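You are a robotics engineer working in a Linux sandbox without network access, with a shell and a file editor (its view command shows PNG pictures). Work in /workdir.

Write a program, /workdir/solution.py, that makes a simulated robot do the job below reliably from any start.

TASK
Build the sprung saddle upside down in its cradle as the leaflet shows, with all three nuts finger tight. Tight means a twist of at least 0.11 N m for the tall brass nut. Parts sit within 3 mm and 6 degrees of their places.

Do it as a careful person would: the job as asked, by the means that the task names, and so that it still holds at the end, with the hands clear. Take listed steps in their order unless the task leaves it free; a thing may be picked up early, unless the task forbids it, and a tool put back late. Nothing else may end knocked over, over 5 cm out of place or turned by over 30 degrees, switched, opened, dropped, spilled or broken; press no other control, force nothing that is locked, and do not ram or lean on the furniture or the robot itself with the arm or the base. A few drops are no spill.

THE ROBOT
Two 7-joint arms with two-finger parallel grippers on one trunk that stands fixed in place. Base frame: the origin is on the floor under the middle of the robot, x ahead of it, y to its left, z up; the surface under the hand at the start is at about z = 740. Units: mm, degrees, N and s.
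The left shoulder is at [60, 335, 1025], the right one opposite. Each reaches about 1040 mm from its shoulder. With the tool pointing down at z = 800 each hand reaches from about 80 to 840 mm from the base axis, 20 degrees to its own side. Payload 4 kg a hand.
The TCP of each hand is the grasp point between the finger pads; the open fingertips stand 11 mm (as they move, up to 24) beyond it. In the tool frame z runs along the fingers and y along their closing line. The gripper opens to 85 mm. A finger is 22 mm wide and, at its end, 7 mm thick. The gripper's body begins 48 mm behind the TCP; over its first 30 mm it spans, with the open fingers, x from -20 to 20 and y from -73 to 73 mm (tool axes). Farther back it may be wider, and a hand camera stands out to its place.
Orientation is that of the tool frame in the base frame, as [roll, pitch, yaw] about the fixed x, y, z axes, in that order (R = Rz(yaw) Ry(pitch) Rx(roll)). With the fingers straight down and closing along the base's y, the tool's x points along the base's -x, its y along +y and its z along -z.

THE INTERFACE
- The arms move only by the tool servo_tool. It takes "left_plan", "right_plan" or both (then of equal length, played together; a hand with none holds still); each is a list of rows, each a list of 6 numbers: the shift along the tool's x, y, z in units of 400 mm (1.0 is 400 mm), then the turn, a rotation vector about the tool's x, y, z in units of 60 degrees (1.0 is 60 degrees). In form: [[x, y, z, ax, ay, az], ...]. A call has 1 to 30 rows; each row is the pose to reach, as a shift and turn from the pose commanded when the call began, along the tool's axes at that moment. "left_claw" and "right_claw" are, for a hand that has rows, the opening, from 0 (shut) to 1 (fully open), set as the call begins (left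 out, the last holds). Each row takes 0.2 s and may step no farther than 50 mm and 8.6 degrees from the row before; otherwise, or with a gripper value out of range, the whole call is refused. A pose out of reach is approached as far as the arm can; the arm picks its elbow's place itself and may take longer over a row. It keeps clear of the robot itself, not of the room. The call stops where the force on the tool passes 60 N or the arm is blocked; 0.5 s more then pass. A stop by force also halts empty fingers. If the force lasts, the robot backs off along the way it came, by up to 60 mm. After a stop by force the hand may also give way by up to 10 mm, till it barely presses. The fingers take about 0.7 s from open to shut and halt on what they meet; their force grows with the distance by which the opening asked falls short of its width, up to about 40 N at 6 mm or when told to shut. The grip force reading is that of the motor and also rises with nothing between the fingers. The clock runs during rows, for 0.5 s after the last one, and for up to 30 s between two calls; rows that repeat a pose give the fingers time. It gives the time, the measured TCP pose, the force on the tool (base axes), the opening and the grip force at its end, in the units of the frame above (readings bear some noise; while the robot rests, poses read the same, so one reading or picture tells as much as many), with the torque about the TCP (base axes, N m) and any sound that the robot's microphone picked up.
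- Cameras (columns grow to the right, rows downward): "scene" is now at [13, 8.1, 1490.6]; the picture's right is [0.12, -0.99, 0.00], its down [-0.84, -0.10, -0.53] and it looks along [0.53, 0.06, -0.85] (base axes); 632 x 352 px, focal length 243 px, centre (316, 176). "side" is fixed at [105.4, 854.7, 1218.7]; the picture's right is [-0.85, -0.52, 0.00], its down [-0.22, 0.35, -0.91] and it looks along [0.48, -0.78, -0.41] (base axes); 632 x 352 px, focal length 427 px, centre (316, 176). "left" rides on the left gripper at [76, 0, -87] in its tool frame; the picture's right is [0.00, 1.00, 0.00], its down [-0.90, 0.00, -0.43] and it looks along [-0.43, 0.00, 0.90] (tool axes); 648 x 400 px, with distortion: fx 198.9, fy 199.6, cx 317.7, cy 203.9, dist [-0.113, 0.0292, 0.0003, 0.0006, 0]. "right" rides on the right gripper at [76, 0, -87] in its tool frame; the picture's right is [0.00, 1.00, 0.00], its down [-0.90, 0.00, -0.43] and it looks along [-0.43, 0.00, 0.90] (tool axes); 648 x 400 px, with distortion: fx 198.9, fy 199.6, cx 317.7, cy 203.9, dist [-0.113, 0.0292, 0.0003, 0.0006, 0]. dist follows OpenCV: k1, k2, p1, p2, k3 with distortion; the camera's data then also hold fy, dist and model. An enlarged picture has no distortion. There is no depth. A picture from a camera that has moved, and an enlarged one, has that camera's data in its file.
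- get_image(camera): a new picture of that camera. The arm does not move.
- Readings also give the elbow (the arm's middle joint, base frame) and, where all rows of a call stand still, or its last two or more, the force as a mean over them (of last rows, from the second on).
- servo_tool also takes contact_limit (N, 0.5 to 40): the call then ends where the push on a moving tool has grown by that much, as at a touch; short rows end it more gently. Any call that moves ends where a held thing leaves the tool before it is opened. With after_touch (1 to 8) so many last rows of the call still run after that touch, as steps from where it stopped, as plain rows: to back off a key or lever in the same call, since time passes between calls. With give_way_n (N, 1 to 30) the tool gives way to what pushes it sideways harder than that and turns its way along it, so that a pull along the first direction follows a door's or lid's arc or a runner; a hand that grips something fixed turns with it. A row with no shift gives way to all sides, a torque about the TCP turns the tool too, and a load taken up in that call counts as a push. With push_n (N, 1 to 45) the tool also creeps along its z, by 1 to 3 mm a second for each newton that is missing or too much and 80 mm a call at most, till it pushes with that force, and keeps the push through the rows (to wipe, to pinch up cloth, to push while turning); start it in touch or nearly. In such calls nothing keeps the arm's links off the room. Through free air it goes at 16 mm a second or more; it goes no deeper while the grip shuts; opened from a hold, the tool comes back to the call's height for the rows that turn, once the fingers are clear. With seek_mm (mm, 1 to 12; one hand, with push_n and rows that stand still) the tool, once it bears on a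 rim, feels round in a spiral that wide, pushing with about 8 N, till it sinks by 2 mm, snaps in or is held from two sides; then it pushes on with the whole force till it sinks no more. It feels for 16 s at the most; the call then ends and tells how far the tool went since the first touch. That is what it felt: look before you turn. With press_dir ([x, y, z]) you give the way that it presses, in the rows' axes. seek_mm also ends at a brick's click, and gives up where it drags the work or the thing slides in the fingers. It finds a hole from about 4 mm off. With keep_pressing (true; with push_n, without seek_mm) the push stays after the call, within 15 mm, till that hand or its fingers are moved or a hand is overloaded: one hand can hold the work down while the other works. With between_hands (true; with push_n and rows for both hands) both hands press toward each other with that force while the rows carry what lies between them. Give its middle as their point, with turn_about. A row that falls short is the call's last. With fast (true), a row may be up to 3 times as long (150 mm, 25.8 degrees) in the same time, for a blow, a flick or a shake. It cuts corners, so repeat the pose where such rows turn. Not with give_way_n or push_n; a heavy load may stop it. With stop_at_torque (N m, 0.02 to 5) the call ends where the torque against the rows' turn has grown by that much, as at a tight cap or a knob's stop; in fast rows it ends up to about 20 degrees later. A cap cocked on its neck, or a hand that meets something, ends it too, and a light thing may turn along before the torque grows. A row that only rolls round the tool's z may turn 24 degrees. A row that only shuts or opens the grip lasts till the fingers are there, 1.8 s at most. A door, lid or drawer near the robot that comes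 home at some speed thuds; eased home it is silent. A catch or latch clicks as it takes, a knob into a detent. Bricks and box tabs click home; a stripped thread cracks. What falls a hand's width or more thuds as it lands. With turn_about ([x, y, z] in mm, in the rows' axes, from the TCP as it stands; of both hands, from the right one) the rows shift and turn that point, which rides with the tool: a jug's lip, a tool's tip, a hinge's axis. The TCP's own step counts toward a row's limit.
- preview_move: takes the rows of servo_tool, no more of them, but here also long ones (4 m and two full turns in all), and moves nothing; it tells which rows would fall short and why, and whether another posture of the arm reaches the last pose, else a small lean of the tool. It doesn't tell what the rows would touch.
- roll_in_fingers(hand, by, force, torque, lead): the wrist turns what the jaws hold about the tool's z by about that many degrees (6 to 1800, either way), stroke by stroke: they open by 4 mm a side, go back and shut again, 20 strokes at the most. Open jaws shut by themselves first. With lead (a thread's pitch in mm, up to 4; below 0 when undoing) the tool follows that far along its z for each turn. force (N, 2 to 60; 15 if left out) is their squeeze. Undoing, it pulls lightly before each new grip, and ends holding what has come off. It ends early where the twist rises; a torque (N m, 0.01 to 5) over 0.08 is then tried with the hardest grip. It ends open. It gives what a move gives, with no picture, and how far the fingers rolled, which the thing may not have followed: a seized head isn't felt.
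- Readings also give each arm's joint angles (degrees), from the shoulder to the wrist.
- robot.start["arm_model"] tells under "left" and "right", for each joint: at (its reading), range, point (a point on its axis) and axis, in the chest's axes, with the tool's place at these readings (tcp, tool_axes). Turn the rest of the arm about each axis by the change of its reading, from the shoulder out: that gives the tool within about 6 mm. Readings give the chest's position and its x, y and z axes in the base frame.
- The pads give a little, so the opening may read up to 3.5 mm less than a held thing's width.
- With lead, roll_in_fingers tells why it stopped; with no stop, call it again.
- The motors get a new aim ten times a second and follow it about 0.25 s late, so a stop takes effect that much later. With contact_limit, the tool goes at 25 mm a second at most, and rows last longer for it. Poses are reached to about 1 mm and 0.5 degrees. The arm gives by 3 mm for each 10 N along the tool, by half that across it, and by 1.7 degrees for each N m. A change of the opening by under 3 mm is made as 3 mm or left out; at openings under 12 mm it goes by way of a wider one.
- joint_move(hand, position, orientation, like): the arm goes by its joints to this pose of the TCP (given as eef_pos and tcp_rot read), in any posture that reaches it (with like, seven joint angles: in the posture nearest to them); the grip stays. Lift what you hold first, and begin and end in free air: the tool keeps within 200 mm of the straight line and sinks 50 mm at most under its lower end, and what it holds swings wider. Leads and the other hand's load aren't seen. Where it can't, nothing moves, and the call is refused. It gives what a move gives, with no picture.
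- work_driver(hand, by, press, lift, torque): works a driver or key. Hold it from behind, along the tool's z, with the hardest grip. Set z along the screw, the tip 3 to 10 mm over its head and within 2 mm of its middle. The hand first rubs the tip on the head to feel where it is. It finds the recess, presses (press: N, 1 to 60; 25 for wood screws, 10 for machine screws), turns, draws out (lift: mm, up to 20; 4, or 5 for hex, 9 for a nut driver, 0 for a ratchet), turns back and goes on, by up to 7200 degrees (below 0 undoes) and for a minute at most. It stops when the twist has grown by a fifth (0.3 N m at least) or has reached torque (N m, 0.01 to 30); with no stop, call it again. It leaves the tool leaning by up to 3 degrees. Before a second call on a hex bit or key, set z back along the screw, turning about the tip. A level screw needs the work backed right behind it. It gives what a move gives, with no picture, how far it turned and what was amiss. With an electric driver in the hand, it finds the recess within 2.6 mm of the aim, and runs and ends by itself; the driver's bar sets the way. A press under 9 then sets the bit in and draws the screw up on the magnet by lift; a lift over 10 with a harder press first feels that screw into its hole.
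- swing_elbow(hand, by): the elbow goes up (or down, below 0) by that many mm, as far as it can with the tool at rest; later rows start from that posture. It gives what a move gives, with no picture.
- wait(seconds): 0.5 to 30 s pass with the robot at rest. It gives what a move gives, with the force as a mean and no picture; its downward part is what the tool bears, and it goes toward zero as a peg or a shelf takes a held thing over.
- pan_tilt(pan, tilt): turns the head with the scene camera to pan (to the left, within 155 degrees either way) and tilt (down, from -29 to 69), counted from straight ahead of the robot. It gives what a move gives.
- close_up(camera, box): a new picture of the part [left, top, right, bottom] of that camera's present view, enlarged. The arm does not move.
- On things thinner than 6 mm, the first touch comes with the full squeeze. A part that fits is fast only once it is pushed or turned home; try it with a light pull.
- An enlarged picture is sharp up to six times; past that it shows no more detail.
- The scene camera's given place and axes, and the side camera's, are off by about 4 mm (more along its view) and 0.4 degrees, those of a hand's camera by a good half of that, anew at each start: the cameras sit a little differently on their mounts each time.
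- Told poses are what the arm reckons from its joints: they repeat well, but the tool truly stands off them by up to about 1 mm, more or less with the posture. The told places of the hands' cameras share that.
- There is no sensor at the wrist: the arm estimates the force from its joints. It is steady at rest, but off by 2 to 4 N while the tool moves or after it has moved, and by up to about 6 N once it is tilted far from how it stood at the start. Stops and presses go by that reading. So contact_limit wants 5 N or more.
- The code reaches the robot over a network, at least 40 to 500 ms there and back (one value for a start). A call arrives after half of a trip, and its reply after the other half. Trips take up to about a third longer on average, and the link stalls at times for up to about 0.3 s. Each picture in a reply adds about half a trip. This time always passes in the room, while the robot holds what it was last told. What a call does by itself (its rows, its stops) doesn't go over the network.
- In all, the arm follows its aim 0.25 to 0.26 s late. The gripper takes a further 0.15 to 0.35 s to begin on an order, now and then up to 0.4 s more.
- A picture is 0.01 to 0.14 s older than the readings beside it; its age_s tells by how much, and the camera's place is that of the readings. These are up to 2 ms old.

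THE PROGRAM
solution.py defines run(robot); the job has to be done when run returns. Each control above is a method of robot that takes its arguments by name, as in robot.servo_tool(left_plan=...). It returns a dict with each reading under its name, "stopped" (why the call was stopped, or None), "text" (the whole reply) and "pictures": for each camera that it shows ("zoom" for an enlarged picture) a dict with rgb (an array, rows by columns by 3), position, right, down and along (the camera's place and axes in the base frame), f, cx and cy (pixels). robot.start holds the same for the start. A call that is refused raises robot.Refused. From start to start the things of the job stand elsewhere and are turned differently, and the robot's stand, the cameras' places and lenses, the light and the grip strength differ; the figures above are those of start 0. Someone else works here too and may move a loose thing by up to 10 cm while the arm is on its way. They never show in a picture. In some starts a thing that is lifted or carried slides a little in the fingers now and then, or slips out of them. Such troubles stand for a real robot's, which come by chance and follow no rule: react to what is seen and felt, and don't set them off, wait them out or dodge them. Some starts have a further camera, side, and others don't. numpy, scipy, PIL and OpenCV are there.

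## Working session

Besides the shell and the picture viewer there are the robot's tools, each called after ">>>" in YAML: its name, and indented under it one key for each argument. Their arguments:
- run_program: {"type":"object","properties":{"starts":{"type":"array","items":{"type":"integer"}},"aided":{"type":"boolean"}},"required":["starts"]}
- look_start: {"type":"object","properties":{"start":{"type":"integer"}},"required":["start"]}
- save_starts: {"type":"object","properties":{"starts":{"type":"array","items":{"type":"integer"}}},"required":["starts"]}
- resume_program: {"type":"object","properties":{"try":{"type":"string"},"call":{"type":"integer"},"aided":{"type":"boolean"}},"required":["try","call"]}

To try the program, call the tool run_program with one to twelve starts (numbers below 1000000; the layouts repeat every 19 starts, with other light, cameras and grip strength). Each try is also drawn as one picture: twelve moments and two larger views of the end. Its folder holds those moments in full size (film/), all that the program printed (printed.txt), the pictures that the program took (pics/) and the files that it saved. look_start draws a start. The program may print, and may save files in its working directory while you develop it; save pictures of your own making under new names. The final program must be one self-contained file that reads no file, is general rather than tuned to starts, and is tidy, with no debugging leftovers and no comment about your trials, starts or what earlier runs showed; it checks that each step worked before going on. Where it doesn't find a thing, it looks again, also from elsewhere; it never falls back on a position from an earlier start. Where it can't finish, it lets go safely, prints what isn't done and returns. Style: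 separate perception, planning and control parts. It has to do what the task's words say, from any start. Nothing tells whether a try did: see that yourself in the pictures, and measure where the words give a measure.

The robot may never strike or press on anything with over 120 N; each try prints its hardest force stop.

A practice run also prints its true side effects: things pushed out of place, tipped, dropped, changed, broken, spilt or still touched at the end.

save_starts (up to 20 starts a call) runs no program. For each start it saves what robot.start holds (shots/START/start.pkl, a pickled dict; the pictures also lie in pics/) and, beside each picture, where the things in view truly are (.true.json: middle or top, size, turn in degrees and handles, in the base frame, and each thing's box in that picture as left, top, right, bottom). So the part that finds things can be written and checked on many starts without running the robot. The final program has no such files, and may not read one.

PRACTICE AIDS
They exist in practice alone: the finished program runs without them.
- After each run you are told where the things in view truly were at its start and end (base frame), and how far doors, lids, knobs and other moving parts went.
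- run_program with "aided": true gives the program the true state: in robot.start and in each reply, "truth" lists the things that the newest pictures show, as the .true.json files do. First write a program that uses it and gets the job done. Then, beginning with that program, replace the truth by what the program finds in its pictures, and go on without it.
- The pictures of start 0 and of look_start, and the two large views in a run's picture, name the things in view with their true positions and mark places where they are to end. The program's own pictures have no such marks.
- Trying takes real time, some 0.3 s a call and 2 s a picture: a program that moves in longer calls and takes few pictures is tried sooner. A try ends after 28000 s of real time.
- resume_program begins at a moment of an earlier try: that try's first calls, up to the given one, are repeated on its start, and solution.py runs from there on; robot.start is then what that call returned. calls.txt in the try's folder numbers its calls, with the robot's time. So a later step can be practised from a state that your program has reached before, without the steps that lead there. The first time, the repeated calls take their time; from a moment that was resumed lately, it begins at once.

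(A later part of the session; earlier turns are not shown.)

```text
1045.1   fitted nut 0.83 [-0.68 -0.02 -1.03] | true [-0.43 -1.   -0.21] tilt 180 # 122
1053.7   fitted nut 0.82 [-0.72 -0.19 -0.17] | true [-0.43 -1.   -0.21] tilt 180 # 123
1064.0   locate nut 0.05 [ 77. 659.  -2.] moved [  1.59 -12.08  -0.08] tilt 90 colour [0.0, 0.0] | true [   7.44 -737.9   106.31] tilt 0 # 124
1069.5 spot nut[-114. -162.    6.] # 126
1078.3   locate nut 0.72 [-114. -163.    5.] moved [-0.1  -0.68 -0.88] tilt 0 colour [0.99, 0.94] | true [-0.27 -1.17 -0.32] tilt 0 # 134
1078.3 -- plan_fitting nut on the nose stud [-114. -163.    5.] right cost 4.1 lean 0/0 drop 0 to [30. 98. 99.]
1082.8   again 0.74 [-0.15  0.03  0.  ] | true [-0.12 -1.2  -0.32] tilt 0 # 136
1089.2   held 0.62 [-0.36  0.08  0.  ] [-0.    0.01 -0.  ] w 14.0 | true [-0.24 -0.69 -0.32] tilt 0 # 137
1097.2   held 0.58 [0.   0.03 0.08] [-0.    0.14  0.  ] w 14.0 | true [ 0.17 -1.    0.36] tilt 0 # 138
1097.2   studs 0.59 [-1.    0.16 -0.  ] # 139
1104.8   lowered [ 0.1  -0.18  0.39] [ 0.  -1.1  3.1]
1162.6    * roll_in_fingers {'hand': 'right', 'by': 720.0, 'lead': 1.25, 'torque': 0.2} -> None [31. 99. 96.] z 846.2 F [-0.6, -0.4, -0.8] w 22.2 ['fingers rolled: 720.0', 'strokes: 6']
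1162.6   fitted nut 0.76 [0.59 0.16 5.32] | true [ 0.67 -1.23  4.57] tilt 0 # 140
1226.0    * roll_in_fingers {'hand': 'right', 'by': 900.0, 'lead': 1.25, 'torque': 0.2} -> None [30. 98. 94.] z 843.3 F [0.8, -0.7, -0.3] w 22.2 ['fingers rolled: 890.0', 'strokes: 6']
1226.0   fitted nut 0.82 [ 0.18 -0.15  2.3 ] | true [ 0.67 -1.23  1.57] tilt 0 # 141
1288.8    * roll_in_fingers {'hand': 'right', 'by': 900.0, 'lead': 1.25, 'torque': 0.2} -> the twist at the wrist rose to the torque asked for [30. 98. 95.] z 845.0 F [0.7, -0.9, -1.0] w 21.8 ['fingers rolled: 553.0', 'strokes: 6', 'stopped: the twist at the wrist rose to the torque asked for']
1288.8   fitted nut 0.53 [-0.59 -0.08 -1.57] | true [ 0.67 -1.23 -0.43] tilt 0 # 142
1301.7    * roll_in_fingers {'hand': 'right', 'by': 540.0, 'lead': 1.25, 'torque': 0.2} -> the twist at the wrist rose to the torque asked for [30. 98. 97.] z 846.4 F [0.0, -0.4, -1.6] w 22.2 ['fingers rolled: 2.0', 'strokes: 2', 'stopped: the twist at the wrist rose to the torque asked for']
1301.7   fitted nut 0.71 [ 0.08 -0.02 -0.02] | true [ 0.67 -1.23 -0.43] tilt 0 # 143
1310.2   fitted nut 0.50 [ 0.99 -0.28  0.44] | true [ 0.67 -1.23 -0.43] tilt 0 # 144
The saddle is built and its three nuts are tight.
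1313.2 END real 1954

start 3: the program ran to its end; ended at 1307 s after 436 calls; force stops 0; side effects: none; picture: runs/020_start3/film.png
truly, at the start (base frame, mm): black spring seat middle [575.0, -115.0, 765.0], turned -90.0 degrees; orange buffer middle [673.0, -171.0, 758.0], turned -73.0 degrees; chrome coil spring middle [477.0, -271.0, 772.0], turned 174.0 degrees; silver spring cap middle [575.0, -190.0, 764.0], turned -90.0 degrees; black spring seat middle [505.0, -115.0, 765.0], turned -90.0 degrees; orange buffer middle [368.0, 216.0, 767.0], turned 50.0 degrees; chrome coil spring middle [623.0, -256.0, 772.0], turned -97.0 degrees; silver spring cap middle [505.0, -190.0, 764.0], turned -90.0 degrees; white nose bush middle [296.0, -94.0, 751.0], turned 144.0 degrees; black rail frame middle [450.0, 340.0, 780.0], turned 0.0 degrees; red reflector bracket middle [455.0, 480.0, 778.0], turned -90.0 degrees; tall brass nut middle [316.0, -284.0, 749.0], turned 166.0 degrees; tall brass nut middle [622.0, -89.0, 754.0], turned 68.0 degrees; tall brass nut middle [289.0, -251.0, 745.0], turned 86.0 degrees; brown saddle top middle [505.0, 95.0, 803.0], turned -90.0 degrees; saddle job board middle [475.0, 95.0, 768.0], turned -90.0 degrees
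truly, at the end (base frame, mm): black spring seat middle [450.0, 17.0, 793.0], turned -92.0 degrees; orange buffer middle [450.0, 17.0, 815.0], turned -28.0 degrees; chrome coil spring middle [559.0, 17.0, 816.0], turned -166.0 degrees; silver spring cap middle [450.0, 17.0, 838.0], turned -60.0 degrees; black spring seat middle [560.0, 17.0, 793.0], turned -105.0 degrees; orange buffer middle [560.0, 17.0, 815.0], turned 36.0 degrees; chrome coil spring middle [449.0, 18.0, 816.0], turned -59.0 degrees; silver spring cap middle [560.0, 17.0, 838.0], turned -75.0 degrees; white nose bush middle [506.0, 193.0, 800.0], turned 174.0 degrees; black rail frame middle [505.0, 105.0, 830.0], turned -90.0 degrees; red reflector bracket middle [506.0, 17.0, 863.0], turned -90.0 degrees; tall brass nut middle [505.0, 193.0, 820.0], turned -177.0 degrees; tall brass nut middle [560.0, 17.0, 854.0], turned 35.0 degrees; tall brass nut middle [450.0, 17.0, 854.0], turned 86.0 degrees
.0, 'lead': 1.25, 'torque': 0.2} -> the twist at the wrist rose to the torque asked for [-25. -78. 130.] z 879.8 F [-1.1, 1.3, -0.8] w 24.0 ['fingers rolled: 44.0', 'strokes: 3', 'stopped: the twist at the wrist rose to the torque asked for']
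1055.1   fitted nut 0.76 [-0.02 -0.38  0.44] | true [-0.49  0.27 -0.19] tilt 0 # 117
1061.2   fitted nut 0.77 [-0.73 -0.29 -0.65] | true [-0.49  0.27 -0.19] tilt 0 # 118
1067.5   locate nut 0.59 [ -66. -369.    6.] moved [-0.25  0.22 -2.03] tilt 0 colour [0.98, 0.96] | true [ 0.78 -0.34 -1.09] tilt 0 # 119
1067.5 -- plan_fitting nut on the nose stud [ -66. -369.    6.] right cost 5.5 lean 0/0 drop 0 to [30. 98. 99.]
1071.3   again 0.75 [ 0.33 -0.14  0.  ] | true [ 0.45 -0.2  -1.09] tilt 0 # 121
1078.2   held 0.62 [ 0.2   0.14 -0.  ] [-0.  -0.3  0. ] w 14.0 | true [ 0.25 -0.3  -1.09] tilt 0 # 122
1088.8   held 0.64 [ 0.   -0.04  0.12] [-0.    0.14  0.  ] w 14.0 | true [-0.63 -0.23 -0.78] tilt 0 # 123
1088.8   studs 0.70 [-0.49 -0.54 -0.  ] # 124
1094.6   lowered [-0.14  0.08  1.14] [-1.  -0.1  4.6]
1152.7    * roll_in_fingers {'hand': 'right', 'by': 720.0, 'lead': 1.25, 'torque': 0.2} -> None [30. 98. 98.] z 847.6 F [-0.7, 1.4, -0.4] w 21.9 ['fingers rolled: 720.0', 'strokes: 6']
1152.7   fitted nut 0.77 [0.03 0.04 5.13] | true [0.19 0.75 4.85] tilt 0 # 125
1217.3    * roll_in_fingers {'hand': 'right', 'by': 900.0, 'lead': 1.25, 'torque': 0.2} -> None [30. 99. 95.] z 844.7 F [-0.3, 1.2, -1.1] w 21.9 ['fingers rolled: 880.0', 'strokes: 6']
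1217.3   fitted nut 0.84 [-0.14  0.04  2.58] | true [0.19 0.75 1.85] tilt 0 # 126
1280.8    * roll_in_fingers {'hand': 'right', 'by': 900.0, 'lead': 1.25, 'torque': 0.2} -> the twist at the wrist rose to the torque asked for [30. 98. 94.] z 844.0 F [-1.0, -0.4, -0.8] w 21.9 ['fingers rolled: 553.0', 'strokes: 6', 'stopped: the twist at the wrist rose to the torque asked for']
1280.8   fitted nut 0.65 [-0.59 -0.07 -0.85] | true [ 0.19  0.75 -0.15] tilt 0 # 127
1294.1    * roll_in_fingers {'hand': 'right', 'by': 540.0, 'lead': 1.25, 'torque': 0.2} -> the twist at the wrist rose to the torque asked for [30. 98. 97.] z 846.4 F [-0.9, 0.6, -1.2] w 21.9 ['fingers rolled: 2.0', 'strokes: 2', 'stopped: the twist at the wrist rose to the torque asked for']
1294.1   fitted nut 0.62 [-0.6  -0.06 -0.95] | true [ 0.19  0.75 -0.15] tilt 0 # 128
1303.4   fitted nut 0.63 [ 0.09 -0.02 -1.49] | true [ 0.19  0.75 -0.15] tilt 0 # 129
The saddle is built and its three nuts are tight.
1306.6 END real 2258

start 5: the program ran to its end; ended at 333 s after 251 calls; force stops 0; side effects: none; picture: runs/020_start5/film.png
truly, at the start (base frame, mm): black spring seat middle [525.0, -265.0, 765.0], turned -90.0 degrees; orange buffer middle [348.0, -497.0, 751.0], turned 168.0 degrees; chrome coil spring middle [352.0, -340.0, 772.0], turned -56.0 degrees; silver spring cap middle [525.0, -340.0, 764.0], turned -90.0 degrees; black spring seat middle [455.0, -265.0, 765.0], turned -90.0 degrees; orange buffer middle [277.0, -236.0, 767.0], turned 16.0 degrees; chrome coil spring middle [588.0, -431.0, 769.0], turned 42.0 degrees; silver spring cap middle [455.0, -340.0, 764.0], turned -90.0 degrees; white nose bush middle [495.0, -553.0, 751.0], turned -87.0 degrees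; black rail frame middle [400.0, 190.0, 780.0], turned 0.0 degrees; red reflector bracket middle [405.0, 330.0, 778.0], turned -90.0 degrees; tall brass nut middle [402.0, -498.0, 745.0], turned 10.0 degrees; tall brass nut middle [288.0, -166.0, 754.0], turned -165.0 degrees; tall brass nut middle [446.0, -433.0, 754.0], turned -128.0 degrees; brown saddle top middle [455.0, -55.0, 803.0], turned -90.0 degrees; saddle job board middle [425.0, -55.0, 768.0], turned -90.0 degrees
truly, at the end (base frame, mm): black spring seat middle [498.0, -264.0, 760.0], turned -91.0 degrees; orange buffer middle [348.0, -497.0, 751.0], turned 168.0 degrees; chrome coil spring middle [352.0, -340.0, 772.0], turned -56.0 degrees; silver spring cap middle [525.0, -340.0, 764.0], turned -90.0 degrees; black spring seat middle [509.0, -133.0, 793.0], turned -105.0 degrees; orange buffer middle [277.0, -236.0, 767.0], turned 16.0 degrees; chrome coil spring middle [588.0, -431.0, 769.0], turned 42.0 degrees; silver spring cap middle [455.0, -340.0, 764.0], turned -90.0 degrees; white nose bush middle [495.0, -553.0, 751.0], turned -87.0 degrees; black rail frame middle [400.0, 190.0, 780.0], turned 0.0 degrees; red reflector bracket middle [405.0, 330.0, 778.0], turned -90.0 degrees; tall brass nut middle [402.0, -498.0, 745.0], turned 10.0 degrees; tall brass nut middle [288.0, -166.0, 754.0], turned -165.0 degrees; tall brass nut middle [446.0, -433.0, 754.0], turned -128.0 degrees
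, 0), ('buffer', [-148, -181, 17], 0), ('spring', [163, -376, 19], 20), ('cap', [30, -285, 14], 0), ('bush', [70, -498, 1], 0), ('frame', [-25, 245, 30], 0), ('bracket', [-20, 385, 28], 0), ('nut', [-23, -443, -5], 0), ('nut', [-137, -111, 4], 0), ('nut', [21, -378, 4], 0)]
 304.4 spot seat[  30. -210.   16.] cap[  30. -285.   15.] cap[ 100. -285.   15.] frame[ 63. 245.  44.] bracket[-20. 385.  12.] spring[ -72. -287.   23.] spring[ 173. -383.   14.] buffer[-148. -180.   18.] buffer[ -77. -443.    2.] bush[  70. -498.    2.] nut[  21. -379.    6.] nut[-137. -111.    6.] nut[ -23. -443.   -4.] # 130
 304.4 TRUTH [([73.0, -209.0, 10.0], 19, -91.0), ([84.0, -78.0, 43.0], 0, -105.0)]
 304.4 -- plan_fitting spring seat on the near rear stud [  30. -210.   16.] right cost 6.6 lean 0/0 drop 4 to [-25. -78.  64.]
 314.2   again 0.07 [ 1.06  2.62 -0.  ] | true [41.79 -1.69 -5.36] tilt 19 # 138
spring seat on the near rear stud: the spring seat is no longer where it was
 314.2 HITCH spring seat on the near rear stud the spring seat is no longer where it was [  30. -210.   87.] w 60.0
 321.4 board_again 0.61 [ 0.12 -0.3  -0.25 -0.01  0.01 -0.05] # 139
 321.4 TRUTH ALL [('seat', [73, -209, 10], 19), ('buffer', [-77, -442, 1], 90), ('spring', [-73, -285, 22], 0), ('cap', [100, -285, 14], 0), ('seat', [84, -78, 43], 0), ('buffer', [-148, -181, 17], 0), ('spring', [163, -376, 19], 20), ('cap', [30, -285, 14], 0), ('bush', [70, -498, 1], 0), ('frame', [-25, 245, 30], 0), ('bracket', [-20, 385, 28], 0), ('nut', [-23, -443, -5], 0), ('nut', [-137, -111, 4], 0), ('nut', [21, -378, 4], 0)]
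 321.4 spot seat[  30. -210.   16.] cap[  30. -285.   15.] cap[ 100. -285.   15.] frame[ 63. 245.  44.] bracket[-20. 385.  12.] spring[ -76. -282.   23.] spring[ 173. -383.   14.] buffer[-148. -180.   18.] buffer[ -77. -443.    2.] bush[  70. -498.    2.] nut[  21. -379.    6.] nut[-137. -111.    6.] nut[ -23. -443.   -4.] # 140
 321.4 TRUTH [([73.0, -209.0, 10.0], 19, -91.0), ([84.0, -78.0, 43.0], 0, -105.0)]
Giving up: the spring seat on the near rear stud has failed too often
Not done: spring seat on the near rear stud; buffer on the far rear stud; buffer on the near rear stud; coil spring on the far rear stud; coil spring on the near rear stud; spring cap on the far rear stud; spring cap on the near rear stud; nose bush on the nose stud; rail frame on its studs; reflector bracket on its studs; nut on the far rear stud; nut on the near rear stud; nut on the nose stud
 333.3 END real 345

start 6: the program ran to its end; ended at 1552 s after 703 calls; force stops 1, the hardest at 73 N; side effects: saddle board is still touched; picture: runs/020_start6/film.png
truly, at the start (base frame, mm): black spring seat middle [575.0, -215.0, 765.0], turned -90.0 degrees; orange buffer middle [529.0, -472.0, 758.0], turned -173.0 degrees; chrome coil spring middle [645.0, -388.0, 768.0], turned -165.0 degrees; silver spring cap middle [575.0, -290.0, 764.0], turned -90.0 degrees; black spring seat middle [505.0, -215.0, 765.0], turned -90.0 degrees; orange buffer middle [373.0, 13.0, 767.0], turned -163.0 degrees; chrome coil spring middle [320.0, -406.0, 769.0], turned -82.0 degrees; silver spring cap middle [505.0, -290.0, 764.0], turned -90.0 degrees; white nose bush middle [422.0, -467.0, 751.0], turned -131.0 degrees; black rail frame middle [450.0, 240.0, 780.0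], turned 0.0 degrees; red reflector bracket middle [455.0, 380.0, 778.0], turned -90.0 degrees; tall brass nut middle [307.0, -191.0, 747.0], turned -86.0 degrees; tall brass nut middle [352.0, -323.0, 754.0], turned 45.0 degrees; tall brass nut middle [426.0, -177.0, 754.0], turned 96.0 degrees; brown saddle top middle [505.0, -5.0, 803.0], turned -90.0 degrees; saddle job board middle [475.0, -5.0, 768.0], turned -90.0 degrees
truly, at the end (base frame, mm): black spring seat middle [376.0, -30.0, 793.0], turned -133.0 degrees; orange buffer middle [472.0, -83.0, 815.0], turned -160.0 degrees; chrome coil spring middle [473.0, -81.0, 816.0], turned -153.0 degrees; silver spring cap middle [377.0, -29.0, 838.0], turned -89.0 degrees; black spring seat middle [473.0, -82.0, 793.0], turned -134.0 degrees; orange buffer middle [376.0, -30.0, 815.0], turned 154.0 degrees; chrome coil spring middle [376.0, -29.0, 816.0], turned -97.0 degrees; silver spring cap middle [473.0, -82.0, 838.0], turned -89.0 degrees; white nose bush middle [509.0, 99.0, 800.0], turned -105.0 degrees; black rail frame middle [467.0, 21.0, 830.0], turned -118.0 degrees; red reflector bracket middle [425.0, -57.0, 863.0], turned -119.0 degrees; tall brass nut middle [509.0, 98.0, 820.0], turned 107.0 degrees; tall brass nut middle [473.0, -83.0, 854.0], turned -5.0 degrees; tall brass nut middle [376.0, -30.0, 854.0], turned 126.0 degrees
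] | true [-38.7  -13.02  69.11] tilt 180 # 217
1385.8 spot nut[-21. 303.   7.] # 219
1392.0   locate nut 0.27 [-22. 299.  12.] moved [-0.4  -4.19  5.05] tilt 68 colour [0.0, 0.0] | true [ 156.58 -188.29   59.34] tilt 180 # 227
1395.8 spot  # 229
1397.5 spot  # 230
1401.3 spot  # 231
1408.6 spot nut[-205.  261.    7.] # 232
1414.8   locate nut 0.29 [-211.  253.    7.] moved [-5.88 -7.33  0.18] tilt 37 colour [0.0, 0.0] | true [ 213.7  -272.04   98.2 ] tilt 0 # 233
1419.2 spot nut[-45. -58.   6.] # 235
1428.8   locate nut 0.28 [-37. -42.   7.] moved [ 7.22 15.32  1.49] tilt 90 colour [0.0, 0.0] | true [40.19 23.58 98.4 ] tilt 0 # 236
1436.4 spot  # 238
1438.6 spot nut[112.  67.   7.] # 239
1443.5   locate nut 0.29 [119.  79.   9.] moved [ 6.1  12.14  2.4 ] tilt 64 colour [0.0, 0.0] | true [17.39 31.57 61.99] tilt 180 # 240
1447.8 spot nut[100. 111.   6.] # 242
1452.3   locate nut 0.28 [96. 98. 11.] moved [ -3.63 -13.25   5.34] tilt 61 colour [0.67, 0.0] | true [39.58 12.04 60.55] tilt 180 # 243
1458.6    * swing_elbow {'hand': 'left', 'by': 200} -> None [123. 438. 224.] z 972.2 F [1.4, 1.6, 0.3] w 50.0 ['stops so far: 1, the hardest at 73 N']
1458.6 spot  # 245
1463.6 spot  # 246
1470.0    * swing_elbow {'hand': 'left', 'by': 200} -> None [-218.  515.  225.] z 973.6 F [1.9, -0.3, -1.9] w 50.0 ['stops so far: 1, the hardest at 73 N']
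1470.0 spot nut[-32. 324.   7.] # 247
1475.3   locate nut 0.25 [-20. 313.   7.] moved [ 12.5  -11.04  -0.04] tilt 90 colour [0.0, 0.0] | true [ 155.44 -202.34   64.42] tilt 180 # 248
1479.9 spot nut[-42.  35.   7.] # 250
1487.4   locate nut 0.20 [-27.  31.   9.] moved [14.69 -3.88  1.59] tilt 72 colour [0.0, 0.0] | true [ 30.34 -48.68  96.79] tilt 0 # 251
1493.7 spot  # 253
1499.2 spot nut[ 92. 140.   6.] # 254
1504.5   locate nut 0.28 [ 96. 125.   9.] moved [  4.08 -15.21   3.32] tilt 71 colour [0.0, 0.0] | true [ 40.02 -14.54  62.57] tilt 180 # 255
1514.1    * swing_elbow {'hand': 'left', 'by': 200} -> None [ 90. 590. 225.] z 973.5 F [3.9, 1.7, -2.2] w 50.0 ['stops so far: 1, the hardest at 73 N']
1514.1 spot  # 257
1518.5 spot  # 258
1520.5 spot  # 259
1522.3 spot  # 260
1525.2 spot  # 261
1527.0 spot  # 262
1528.8 spot  # 263
1532.4 spot nut[ 180. -381.    7.] # 264
1538.9   locate nut 0.29 [ 187. -377.    6.] moved [ 7.91  4.74 -1.49] tilt 69 colour [0.0, 0.12] | true [-87.52 305.85  99.88] tilt 0 # 265
1542.7 spot  # 267
1545.3 spot  # 268
Giving up: no nut is to be found
Not done: nut on the nose stud
1551.9 END real 3431

start 7: the program ran to its end; ended at 1324 s after 498 calls; force stops 0; side effects: none; picture: runs/020_start7/film.png
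truly, at the start (base frame, mm): black spring seat middle [575.0, -165.0, 765.0], turned -90.0 degrees; orange buffer middle [300.0, 77.0, 751.0], turned -95.0 degrees; chrome coil spring middle [311.0, -81.0, 769.0], turned -144.0 degrees; silver spring cap middle [575.0, -240.0, 764.0], turned -90.0 degrees; black spring seat middle [505.0, -165.0, 765.0], turned -90.0 degrees; orange buffer middle [416.0, -352.0, 767.0], turned -85.0 degrees; chrome coil spring middle [555.0, -303.0, 772.0], turned -100.0 degrees; silver spring cap middle [505.0, -240.0, 764.0], turned -90.0 degrees; white nose bush middle [662.0, -401.0, 751.0], turned -172.0 degrees; black rail frame middle [450.0, 290.0, 780.0], turned 0.0 degrees; red reflector bracket middle [455.0, 430.0, 778.0], turned -90.0 degrees; tall brass nut middle [615.0, -310.0, 754.0], turned 160.0 degrees; tall brass nut middle [297.0, -187.0, 745.0], turned 53.0 degrees; tall brass nut middle [433.0, -423.0, 745.0], turned -137.0 degrees; brown saddle top middle [505.0, 45.0, 803.0], turned -90.0 degrees; saddle job board middle [475.0, 45.0, 768.0], turned -90.0 degrees
truly, at the end (base frame, mm): black spring seat middle [450.0, -33.0, 793.0], turned -90.0 degrees; orange buffer middle [450.0, -32.0, 815.0], turned -120.0 degrees; chrome coil spring middle [450.0, -32.0, 816.0], turned -41.0 degrees; silver spring cap middle [450.0, -32.0, 838.0], turned -75.0 degrees; black spring seat middle [559.0, -33.0, 793.0], turned -105.0 degrees; orange buffer middle [559.0, -33.0, 815.0], turned -55.0 degrees; chrome coil spring middle [559.0, -33.0, 816.0], turned -100.0 degrees; silver spring cap middle [560.0, -32.0, 838.0], turned -75.0 degrees; white nose bush middle [506.0, 144.0, 800.0], turned -127.0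 degrees; black rail frame middle [505.0, 56.0, 830.0], turned -90.0 degrees; red reflector bracket middle [505.0, -33.0, 863.0], turned -90.0 degrees; tall brass nut middle [560.0, -33.0, 854.0], turned 143.0 degrees; tall brass nut middle [505.0, 143.0, 820.0], turned 61.0 degrees; tall brass nut middle [450.0, -33.0, 854.0], turned -168.0 degrees
 'lead': 1.25, 'torque': 0.2} -> the twist at the wrist rose to the torque asked for [-25. -77. 130.] z 879.9 F [-0.2, -1.6, -0.5] w 23.2 ['fingers rolled: 2.0', 'strokes: 2', 'stopped: the twist at the wrist rose to the torque asked for']
1075.8   fitted nut 0.72 [-0.9   0.19 -1.83] | true [-1.86 -0.47 -0.37] tilt 0 # 142
1086.4   fitted nut 0.73 [-0.76 -0.17 -1.48] | true [-1.86 -0.47 -0.37] tilt 0 # 143
1090.8   locate nut 0.55 [-178. -233.   -4.] moved [ 0.73 -0.54 -0.3 ] tilt 0 colour [0.96, 0.93] | true [-0.37  0.12 -0.95] tilt 0 # 144
1090.8 -- plan_fitting nut on the nose stud [-178. -233.   -4.] right cost 5.4 lean 0/0 drop 0 to [30. 98. 99.]
1094.9   again 0.70 [0.06 0.12 0.  ] | true [-0.43 -0.01 -0.95] tilt 0 # 146
1101.1   held 0.60 [-0.04  0.07 -0.  ] [-0.    0.05  0.  ] w 14.1 | true [-0.27 -0.26  0.05] tilt 0 # 147
1109.6   held 0.61 [ 0.   -0.02 -0.04] [ 0.   -0.14  0.  ] w 14.1 | true [-0.81 -0.43  0.01] tilt 0 # 148
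1109.6   studs 0.73 [-0.   -0.05 -0.  ] # 149
1115.1   lowered [0.01 0.22 0.91] [-0.9 -2.3  4.2]
1173.0    * roll_in_fingers {'hand': 'right', 'by': 720.0, 'lead': 1.25, 'torque': 0.2} -> None [29. 98. 96.] z 846.0 F [-0.8, -0.3, -0.2] w 22.0 ['fingers rolled: 720.0', 'strokes: 6']
1173.0   fitted nut 0.77 [0.05 0.63 6.21] | true [-0.87 -0.4   4.65] tilt 0 # 150
1236.5    * roll_in_fingers {'hand': 'right', 'by': 900.0, 'lead': 1.25, 'torque': 0.2} -> None [30. 98. 95.] z 844.4 F [-0.4, -1.0, -0.2] w 22.0 ['fingers rolled: 890.0', 'strokes: 6']
1236.5   fitted nut 0.80 [-0.61 -0.12  1.81] | true [-0.87 -0.4   1.65] tilt 0 # 151
1299.5    * roll_in_fingers {'hand': 'right', 'by': 900.0, 'lead': 1.25, 'torque': 0.2} -> the twist at the wrist rose to the torque asked for [29. 98. 96.] z 846.0 F [-0.2, -1.7, -0.3] w 22.0 ['fingers rolled: 553.0', 'strokes: 6', 'stopped: the twist at the wrist rose to the torque asked for']
1299.5   fitted nut 0.81 [-0.04  0.74  1.33] | true [-0.87 -0.4  -0.35] tilt 0 # 152
1312.5    * roll_in_fingers {'hand': 'right', 'by': 900.0, 'lead': 1.25, 'torque': 0.2} -> the twist at the wrist rose to the torque asked for [30. 98. 97.] z 847.0 F [-0.7, -1.0, -0.9] w 22.0 ['fingers rolled: 2.0', 'strokes: 2', 'stopped: the twist at the wrist rose to the torque asked for']
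1312.5   fitted nut 0.83 [0.07 0.6  0.83] | true [-0.87 -0.4  -0.35] tilt 0 # 153
1321.2   fitted nut 0.78 [-0.65  0.01  0.01] | true [-0.87 -0.4  -0.35] tilt 0 # 154
The saddle is built and its three nuts are tight.
1324.3 END real 2062

start 9: the program ran to its end; ended at 395 s after 255 calls; force stops 0; side effects: none; picture: runs/020_start9/film.png
truly, at the start (base frame, mm): black spring seat middle [475.0, -265.0, 765.0], turned -90.0 degrees; orange buffer middle [267.0, -116.0, 767.0], turned 109.0 degrees; chrome coil spring middle [238.0, -196.0, 772.0], turned 114.0 degrees; silver spring cap middle [475.0, -340.0, 764.0], turned -90.0 degrees; black spring seat middle [405.0, -265.0, 765.0], turned -90.0 degrees; orange buffer middle [579.0, -363.0, 758.0], turned -13.0 degrees; chrome coil spring middle [326.0, -230.0, 772.0], turned -77.0 degrees; silver spring cap middle [405.0, -340.0, 764.0], turned -90.0 degrees; white nose bush middle [385.0, -445.0, 760.0], turned 91.0 degrees; black rail frame middle [350.0, 190.0, 780.0], turned 0.0 degrees; red reflector bracket middle [355.0, 330.0, 778.0], turned -90.0 degrees; tall brass nut middle [269.0, -479.0, 747.0], turned 0.0 degrees; tall brass nut middle [653.0, -408.0, 745.0], turned 76.0 degrees; tall brass nut middle [235.0, -404.0, 754.0], turned -34.0 degrees; saddle leaflet middle [679.0, -87.0, 873.0], turned -90.0 degrees; brown saddle top middle [405.0, -55.0, 803.0], turned -90.0 degrees
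truly, at the end (base frame, mm): black spring seat middle [396.0, -300.0, 759.0], turned 86.0 degrees; orange buffer middle [267.0, -116.0, 767.0], turned 109.0 degrees; chrome coil spring middle [238.0, -196.0, 772.0], turned 114.0 degrees; silver spring cap middle [475.0, -340.0, 764.0], turned -90.0 degrees; black spring seat middle [460.0, -133.0, 793.0], turned -30.0 degrees; orange buffer middle [579.0, -363.0, 758.0], turned -13.0 degrees; chrome coil spring middle [326.0, -230.0, 772.0], turned -77.0 degrees; silver spring cap middle [405.0, -340.0, 764.0], turned -90.0 degrees; white nose bush middle [385.0, -445.0, 760.0], turned 91.0 degrees; black rail frame middle [350.0, 190.0, 780.0], turned 0.0 degrees; red reflector bracket middle [355.0, 330.0, 778.0], turned -90.0 degrees; tall brass nut middle [269.0, -479.0, 747.0], turned 0.0 degrees; tall brass nut middle [653.0, -408.0, 745.0], turned 76.0 degrees; tall brass nut middle [235.0, -404.0, 754.0], turned -34.0 degrees
 ('buffer', [204, -308, 8], 0), ('spring', [-49, -175, 22], 0), ('cap', [30, -285, 14], 0), ('bush', [10, -390, 10], 0), ('frame', [-25, 245, 30], 0), ('bracket', [-20, 385, 28], 0), ('nut', [-106, -424, -3], 90), ('nut', [278, -353, -5], 0), ('nut', [-140, -349, 4], 0)]
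 359.6 spot seat[  30. -210.   16.] cap[  30. -285.   15.] cap[ 100. -285.   15.] frame[ 63. 245.  44.] bracket[-20. 385.  12.] spring[ -48. -175.   23.] spring[-139. -141.   23.] buffer[ 204. -310.    9.] buffer[-110.  -61.   18.] bush[   8. -389.   11.] nut[-141. -349.    6.] nut[-107. -424.   -2.] nut[ 279. -354.   -4.] # 130
 359.6 TRUTH [([21.0, -245.0, 9.0], 154, 86.0), ([85.0, -78.0, 43.0], 0, -30.0)]
 359.6 -- plan_fitting spring seat on the near rear stud [  30. -210.   16.] right cost 6.7 lean 0/0 drop 4 to [-25. -78.  64.]
 371.7   again 0.08 [ 3.15 -0.41 -0.  ] | true [-12.31 -35.05  -6.5 ] tilt 154 # 138
spring seat on the near rear stud: the spring seat is no longer where it was
 371.7 HITCH spring seat on the near rear stud the spring seat is no longer where it was [  30. -210.   88.] w 60.0
 380.0 board_again 0.71 [-0.41  0.05  0.02  0.   -0.   -0.01] # 139
 380.0 TRUTH ALL [('seat', [21, -245, 9], 154), ('buffer', [-108, -61, 17], 0), ('spring', [-137, -141, 22], 0), ('cap', [100, -285, 14], 0), ('seat', [85, -78, 43], 0), ('buffer', [204, -308, 8], 0), ('spring', [-49, -175, 22], 0), ('cap', [30, -285, 14], 0), ('bush', [10, -390, 10], 0), ('frame', [-25, 245, 30], 0), ('bracket', [-20, 385, 28], 0), ('nut', [-106, -424, -3], 90), ('nut', [278, -353, -5], 0), ('nut', [-140, -349, 4], 0)]
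 380.0 spot seat[  30. -210.   16.] cap[  30. -285.   15.] cap[ 100. -285.   15.] frame[ 63. 245.  44.] bracket[-20. 385.  12.] spring[ -48. -175.   23.] spring[-139. -141.   23.] buffer[ 204. -310.    9.] buffer[-110.  -61.   18.] bush[   8. -389.   11.] nut[-141. -349.    6.] nut[-107. -424.   -2.] nut[ 279. -354.   -4.] # 140
 380.0 TRUTH [([21.0, -245.0, 9.0], 154, 86.0), ([85.0, -78.0, 43.0], 0, -30.0)]
Giving up: the spring seat on the near rear stud has failed too often
Not done: spring seat on the near rear stud; buffer on the far rear stud; buffer on the near rear stud; coil spring on the far rear stud; coil spring on the near rear stud; spring cap on the far rear stud; spring cap on the near rear stud; nose bush on the nose stud; rail frame on its studs; reflector bracket on its studs; nut on the far rear stud; nut on the near rear stud; nut on the nose stud
 394.5 END real 394

start 10: the program ran to its end; ended at 1398 s after 634 calls; force stops 0; side effects: none; picture: runs/020_start10/film.png
truly, at the start (base frame, mm): black spring seat middle [625.0, -165.0, 765.0], turned -90.0 degrees; orange buffer middle [349.0, -259.0, 758.0], turned -150.0 degrees; chrome coil spring middle [613.0, -421.0, 763.0], turned 66.0 degrees; silver spring cap middle [625.0, -240.0, 764.0], turned -90.0 degrees; black spring seat middle [555.0, -165.0, 765.0], turned -90.0 degrees; orange buffer middle [422.0, 21.0, 767.0], turned 17.0 degrees; chrome coil spring middle [353.0, -72.0, 763.0], turned 161.0 degrees; silver spring cap middle [555.0, -240.0, 764.0], turned -90.0 degrees; white nose bush middle [674.0, -331.0, 760.0], turned 141.0 degrees; black rail frame middle [500.0, 290.0, 780.0], turned 0.0 degrees; red reflector bracket middle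 [505.0, 430.0, 778.0], turned -90.0 degrees; tall brass nut middle [492.0, -286.0, 754.0], turned 148.0 degrees; tall brass nut middle [429.0, -156.0, 754.0], turned 21.0 degrees; tall brass nut middle [689.0, -268.0, 747.0], turned 98.0 degrees; brown saddle top middle [555.0, 45.0, 803.0], turned -90.0 degrees; saddle job board middle [525.0, 45.0, 768.0], turned -90.0 degrees
truly, at the end (base frame, mm): black spring seat middle [501.0, -34.0, 793.0], turned -105.0 degrees; orange buffer middle [610.0, -34.0, 815.0], turned -108.0 degrees; chrome coil spring middle [501.0, -34.0, 816.0], turned 101.0 degrees; silver spring cap middle [500.0, -34.0, 838.0], turned -76.0 degrees; black spring seat middle [610.0, -34.0, 793.0], turned -105.0 degrees; orange buffer middle [500.0, -33.0, 815.0], turned -15.0 degrees; chrome coil spring middle [611.0, -34.0, 816.0], turned 155.0 degrees; silver spring cap middle [611.0, -33.0, 838.0], turned -76.0 degrees; white nose bush middle [555.0, 142.0, 800.0], turned -177.0 degrees; black rail frame middle [556.0, 55.0, 830.0], turned -90.0 degrees; red reflector bracket middle [555.0, -33.0, 863.0], turned -90.0 degrees; tall brass nut middle [500.0, -34.0, 854.0], turned 150.0 degrees; tall brass nut middle [610.0, -34.0, 854.0], turned -36.0 degrees; tall brass nut middle [689.0, -268.0, 747.0], turned 98.0 degrees
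, ('nut', [-26, -78, 104], 0), ('nut', [84, -78, 104], 0), ('nut', [163, -312, -3], 90)]
1337.4 spot nut[ 163. -313.   -2.] # 240
1337.4 TRUTH [([-26.0, -78.0, 104.0], 0, 150.0), ([84.0, -78.0, 104.0], 0, -36.0), ([163.0, -312.0, -3.0], 90, 98.0)]
1349.6   locate nut 0.62 [ 163. -313.   -3.] moved [-0.7   0.32 -0.74] tilt 90 colour [0.99, 0.98] | true [0.1  1.04 0.01] tilt 90 # 248
1349.6 -- plan_standing nut on the nose stud [ 163. -313.   -3.] None
nut on the nose stud: the fingers cannot get at the nut
1349.6 HITCH nut on the nose stud the fingers cannot get at the nut [ 172. -420.  133.] w 49.9
1361.5 board_again 0.58 [-0.74  0.44 -0.    0.02  0.    0.  ] # 250
1361.5 TRUTH ALL [('seat', [-25, -78, 43], 0), ('buffer', [84, -78, 65], 0), ('spring', [-25, -78, 66], 0), ('cap', [-26, -78, 88], 0), ('seat', [84, -78, 43], 0), ('buffer', [-26, -77, 65], 0), ('spring', [85, -78, 66], 0), ('cap', [85, -77, 88], 0), ('bush', [29, 98, 50], 0), ('frame', [30, 11, 80], 0), ('bracket', [29, -77, 113], 0), ('nut', [-26, -78, 104], 0), ('nut', [84, -78, 104], 0), ('nut', [163, -312, -3], 90)]
1361.5 spot nut[ 163. -313.   -2.] # 251
1361.5 TRUTH [([-26.0, -78.0, 104.0], 0, 150.0), ([84.0, -78.0, 104.0], 0, -36.0), ([163.0, -312.0, -3.0], 90, 98.0)]
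1371.3    * swing_elbow {'hand': 'right', 'by': 200} -> None [ 133. -235.  115.] z 865.2 F [-0.5, 0.2, -0.3] w 49.9 []
1375.1   locate nut 0.66 [ 163. -313.   -3.] moved [-0.47  0.68 -0.79] tilt 90 colour [1.0, 0.98] | true [-0.13  0.5   0.06] tilt 90 # 259
1375.1 -- plan_standing nut on the nose stud [ 163. -313.   -3.] None
nut on the nose stud: the fingers cannot get at the nut
1375.1 HITCH nut on the nose stud the fingers cannot get at the nut [ 173. -419.  132.] w 49.9
1387.2 board_again 0.58 [-0.73  0.46 -0.01  0.02  0.    0.  ] # 261
1387.2 TRUTH ALL [('seat', [-25, -78, 43], 0), ('buffer', [84, -78, 65], 0), ('spring', [-25, -78, 66], 0), ('cap', [-26, -78, 88], 0), ('seat', [84, -78, 43], 0), ('buffer', [-26, -77, 65], 0), ('spring', [85, -78, 66], 0), ('cap', [85, -77, 88], 0), ('bush', [29, 98, 50], 0), ('frame', [30, 11, 80], 0), ('bracket', [29, -77, 113], 0), ('nut', [-26, -78, 104], 0), ('nut', [84, -78, 104], 0), ('nut', [163, -312, -3], 90)]
1387.2 spot nut[ 163. -313.   -2.] # 262
1387.2 TRUTH [([-26.0, -78.0, 104.0], 0, 150.0), ([84.0, -78.0, 104.0], 0, -36.0), ([163.0, -312.0, -3.0], 90, 98.0)]
Giving up: the nut on the nose stud has failed too often
Not done: nut on the nose stud
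1397.6 END real 2003

start 12: the program ran to its end; ended at 754 s after 602 calls; force stops 0; side effects: none; picture: runs/020_start12/film.png
truly, at the start (base frame, mm): black spring seat middle [575.0, -65.0, 765.0], turned -90.0 degrees; orange buffer middle [296.0, 80.0, 758.0], turned -126.0 degrees; chrome coil spring middle [307.0, -51.0, 768.0], turned 118.0 degrees; silver spring cap middle [575.0, -140.0, 764.0], turned -90.0 degrees; black spring seat middle [505.0, -65.0, 765.0], turned -90.0 degrees; orange buffer middle [363.0, 155.0, 767.0], turned -99.0 degrees; chrome coil spring middle [501.0, -308.0, 760.0], turned -166.0 degrees; silver spring cap middle [505.0, -140.0, 764.0], turned -90.0 degrees; white nose bush middle [333.0, -313.0, 751.0], turned 45.0 degrees; black rail frame middle [450.0, 390.0, 780.0], turned 0.0 degrees; red reflector bracket middle [455.0, 530.0, 778.0], turned -90.0 degrees; tall brass nut middle [399.0, -282.0, 747.0], turned -13.0 degrees; tall brass nut middle [624.0, -219.0, 754.0], turned -28.0 degrees; tall brass nut middle [458.0, -122.0, 754.0], turned -16.0 degrees; brown saddle top middle [505.0, 145.0, 803.0], turned -90.0 degrees; saddle job board middle [475.0, 145.0, 768.0], turned -90.0 degrees
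truly, at the end (base frame, mm): black spring seat middle [450.0, 67.0, 793.0], turned -90.0 degrees; orange buffer middle [450.0, 67.0, 815.0], turned -141.0 degrees; chrome coil spring middle [450.0, 66.0, 816.0], turned 159.0 degrees; silver spring cap middle [450.0, 67.0, 838.0], turned -60.0 degrees; black spring seat middle [560.0, 67.0, 793.0], turned -90.0 degrees; orange buffer middle [561.0, 67.0, 815.0], turned -84.0 degrees; chrome coil spring middle [560.0, 67.0, 816.0], turned 40.0 degrees; silver spring cap middle [560.0, 67.0, 838.0], turned -90.0 degrees; white nose bush middle [505.0, 243.0, 800.0], turned -1.0 degrees; black rail frame middle [453.0, 381.0, 782.0], turned -5.0 degrees; red reflector bracket middle [455.0, 530.0, 778.0], turned -90.0 degrees; tall brass nut middle [399.0, -282.0, 747.0], turned -13.0 degrees; tall brass nut middle [624.0, -219.0, 754.0], turned -28.0 degrees; tall brass nut middle [458.0, -122.0, 754.0], turned -16.0 degrees
 -267, 4], 0)]
 724.0 spot frame[ 63. 245.  44.] bracket[-19. 385.  12.] nut[ 149. -365.    6.] nut[ -17. -268.    6.] nut[ -77. -427.   -2.] # 238
 724.0 TRUTH [([-22.0, 236.0, 32.0], 1, -5.0)]
 724.0 -- plan_fitting rail frame on its studs [ 63. 245.  44.] left cost 0.9 lean 0/0 drop 0 to [ 30.  -0. 107.]
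 728.7   again 0.20 [-0.53 -2.22 -0.  ] | true [-85.09  -6.75 -11.82] tilt 1 # 246
rail frame on its studs: the rail frame is no longer where it was
 728.7 HITCH rail frame on its studs the rail frame is no longer where it was [-14. 245. 113.] w 64.5
 735.0 board_again 0.65 [ 0.02 -0.04 -0.02 -0.   -0.    0.01] # 247
 735.0 TRUTH ALL [('seat', [-25, -78, 43], 0), ('buffer', [-25, -78, 65], 0), ('spring', [-25, -79, 66], 0), ('cap', [-25, -78, 88], 0), ('seat', [85, -78, 43], 0), ('buffer', [86, -78, 65], 0), ('spring', [85, -78, 66], 180), ('cap', [85, -78, 88], 0), ('bush', [30, 98, 50], 0), ('frame', [-22, 236, 32], 1), ('bracket', [-20, 385, 28], 0), ('nut', [-76, -427, -3], 90), ('nut', [149, -364, 4], 0), ('nut', [-17, -267, 4], 0)]
 735.0 spot frame[ 63. 245.  44.] bracket[-19. 385.  12.] nut[ 149. -365.    6.] nut[ -17. -268.    6.] nut[ -77. -427.   -2.] # 248
 735.0 TRUTH [([-22.0, 236.0, 32.0], 1, -5.0)]
 735.0 -- plan_fitting rail frame on its studs [ 63. 245.  44.] left cost 0.9 lean 0/0 drop 0 to [ 30.  -0. 107.]
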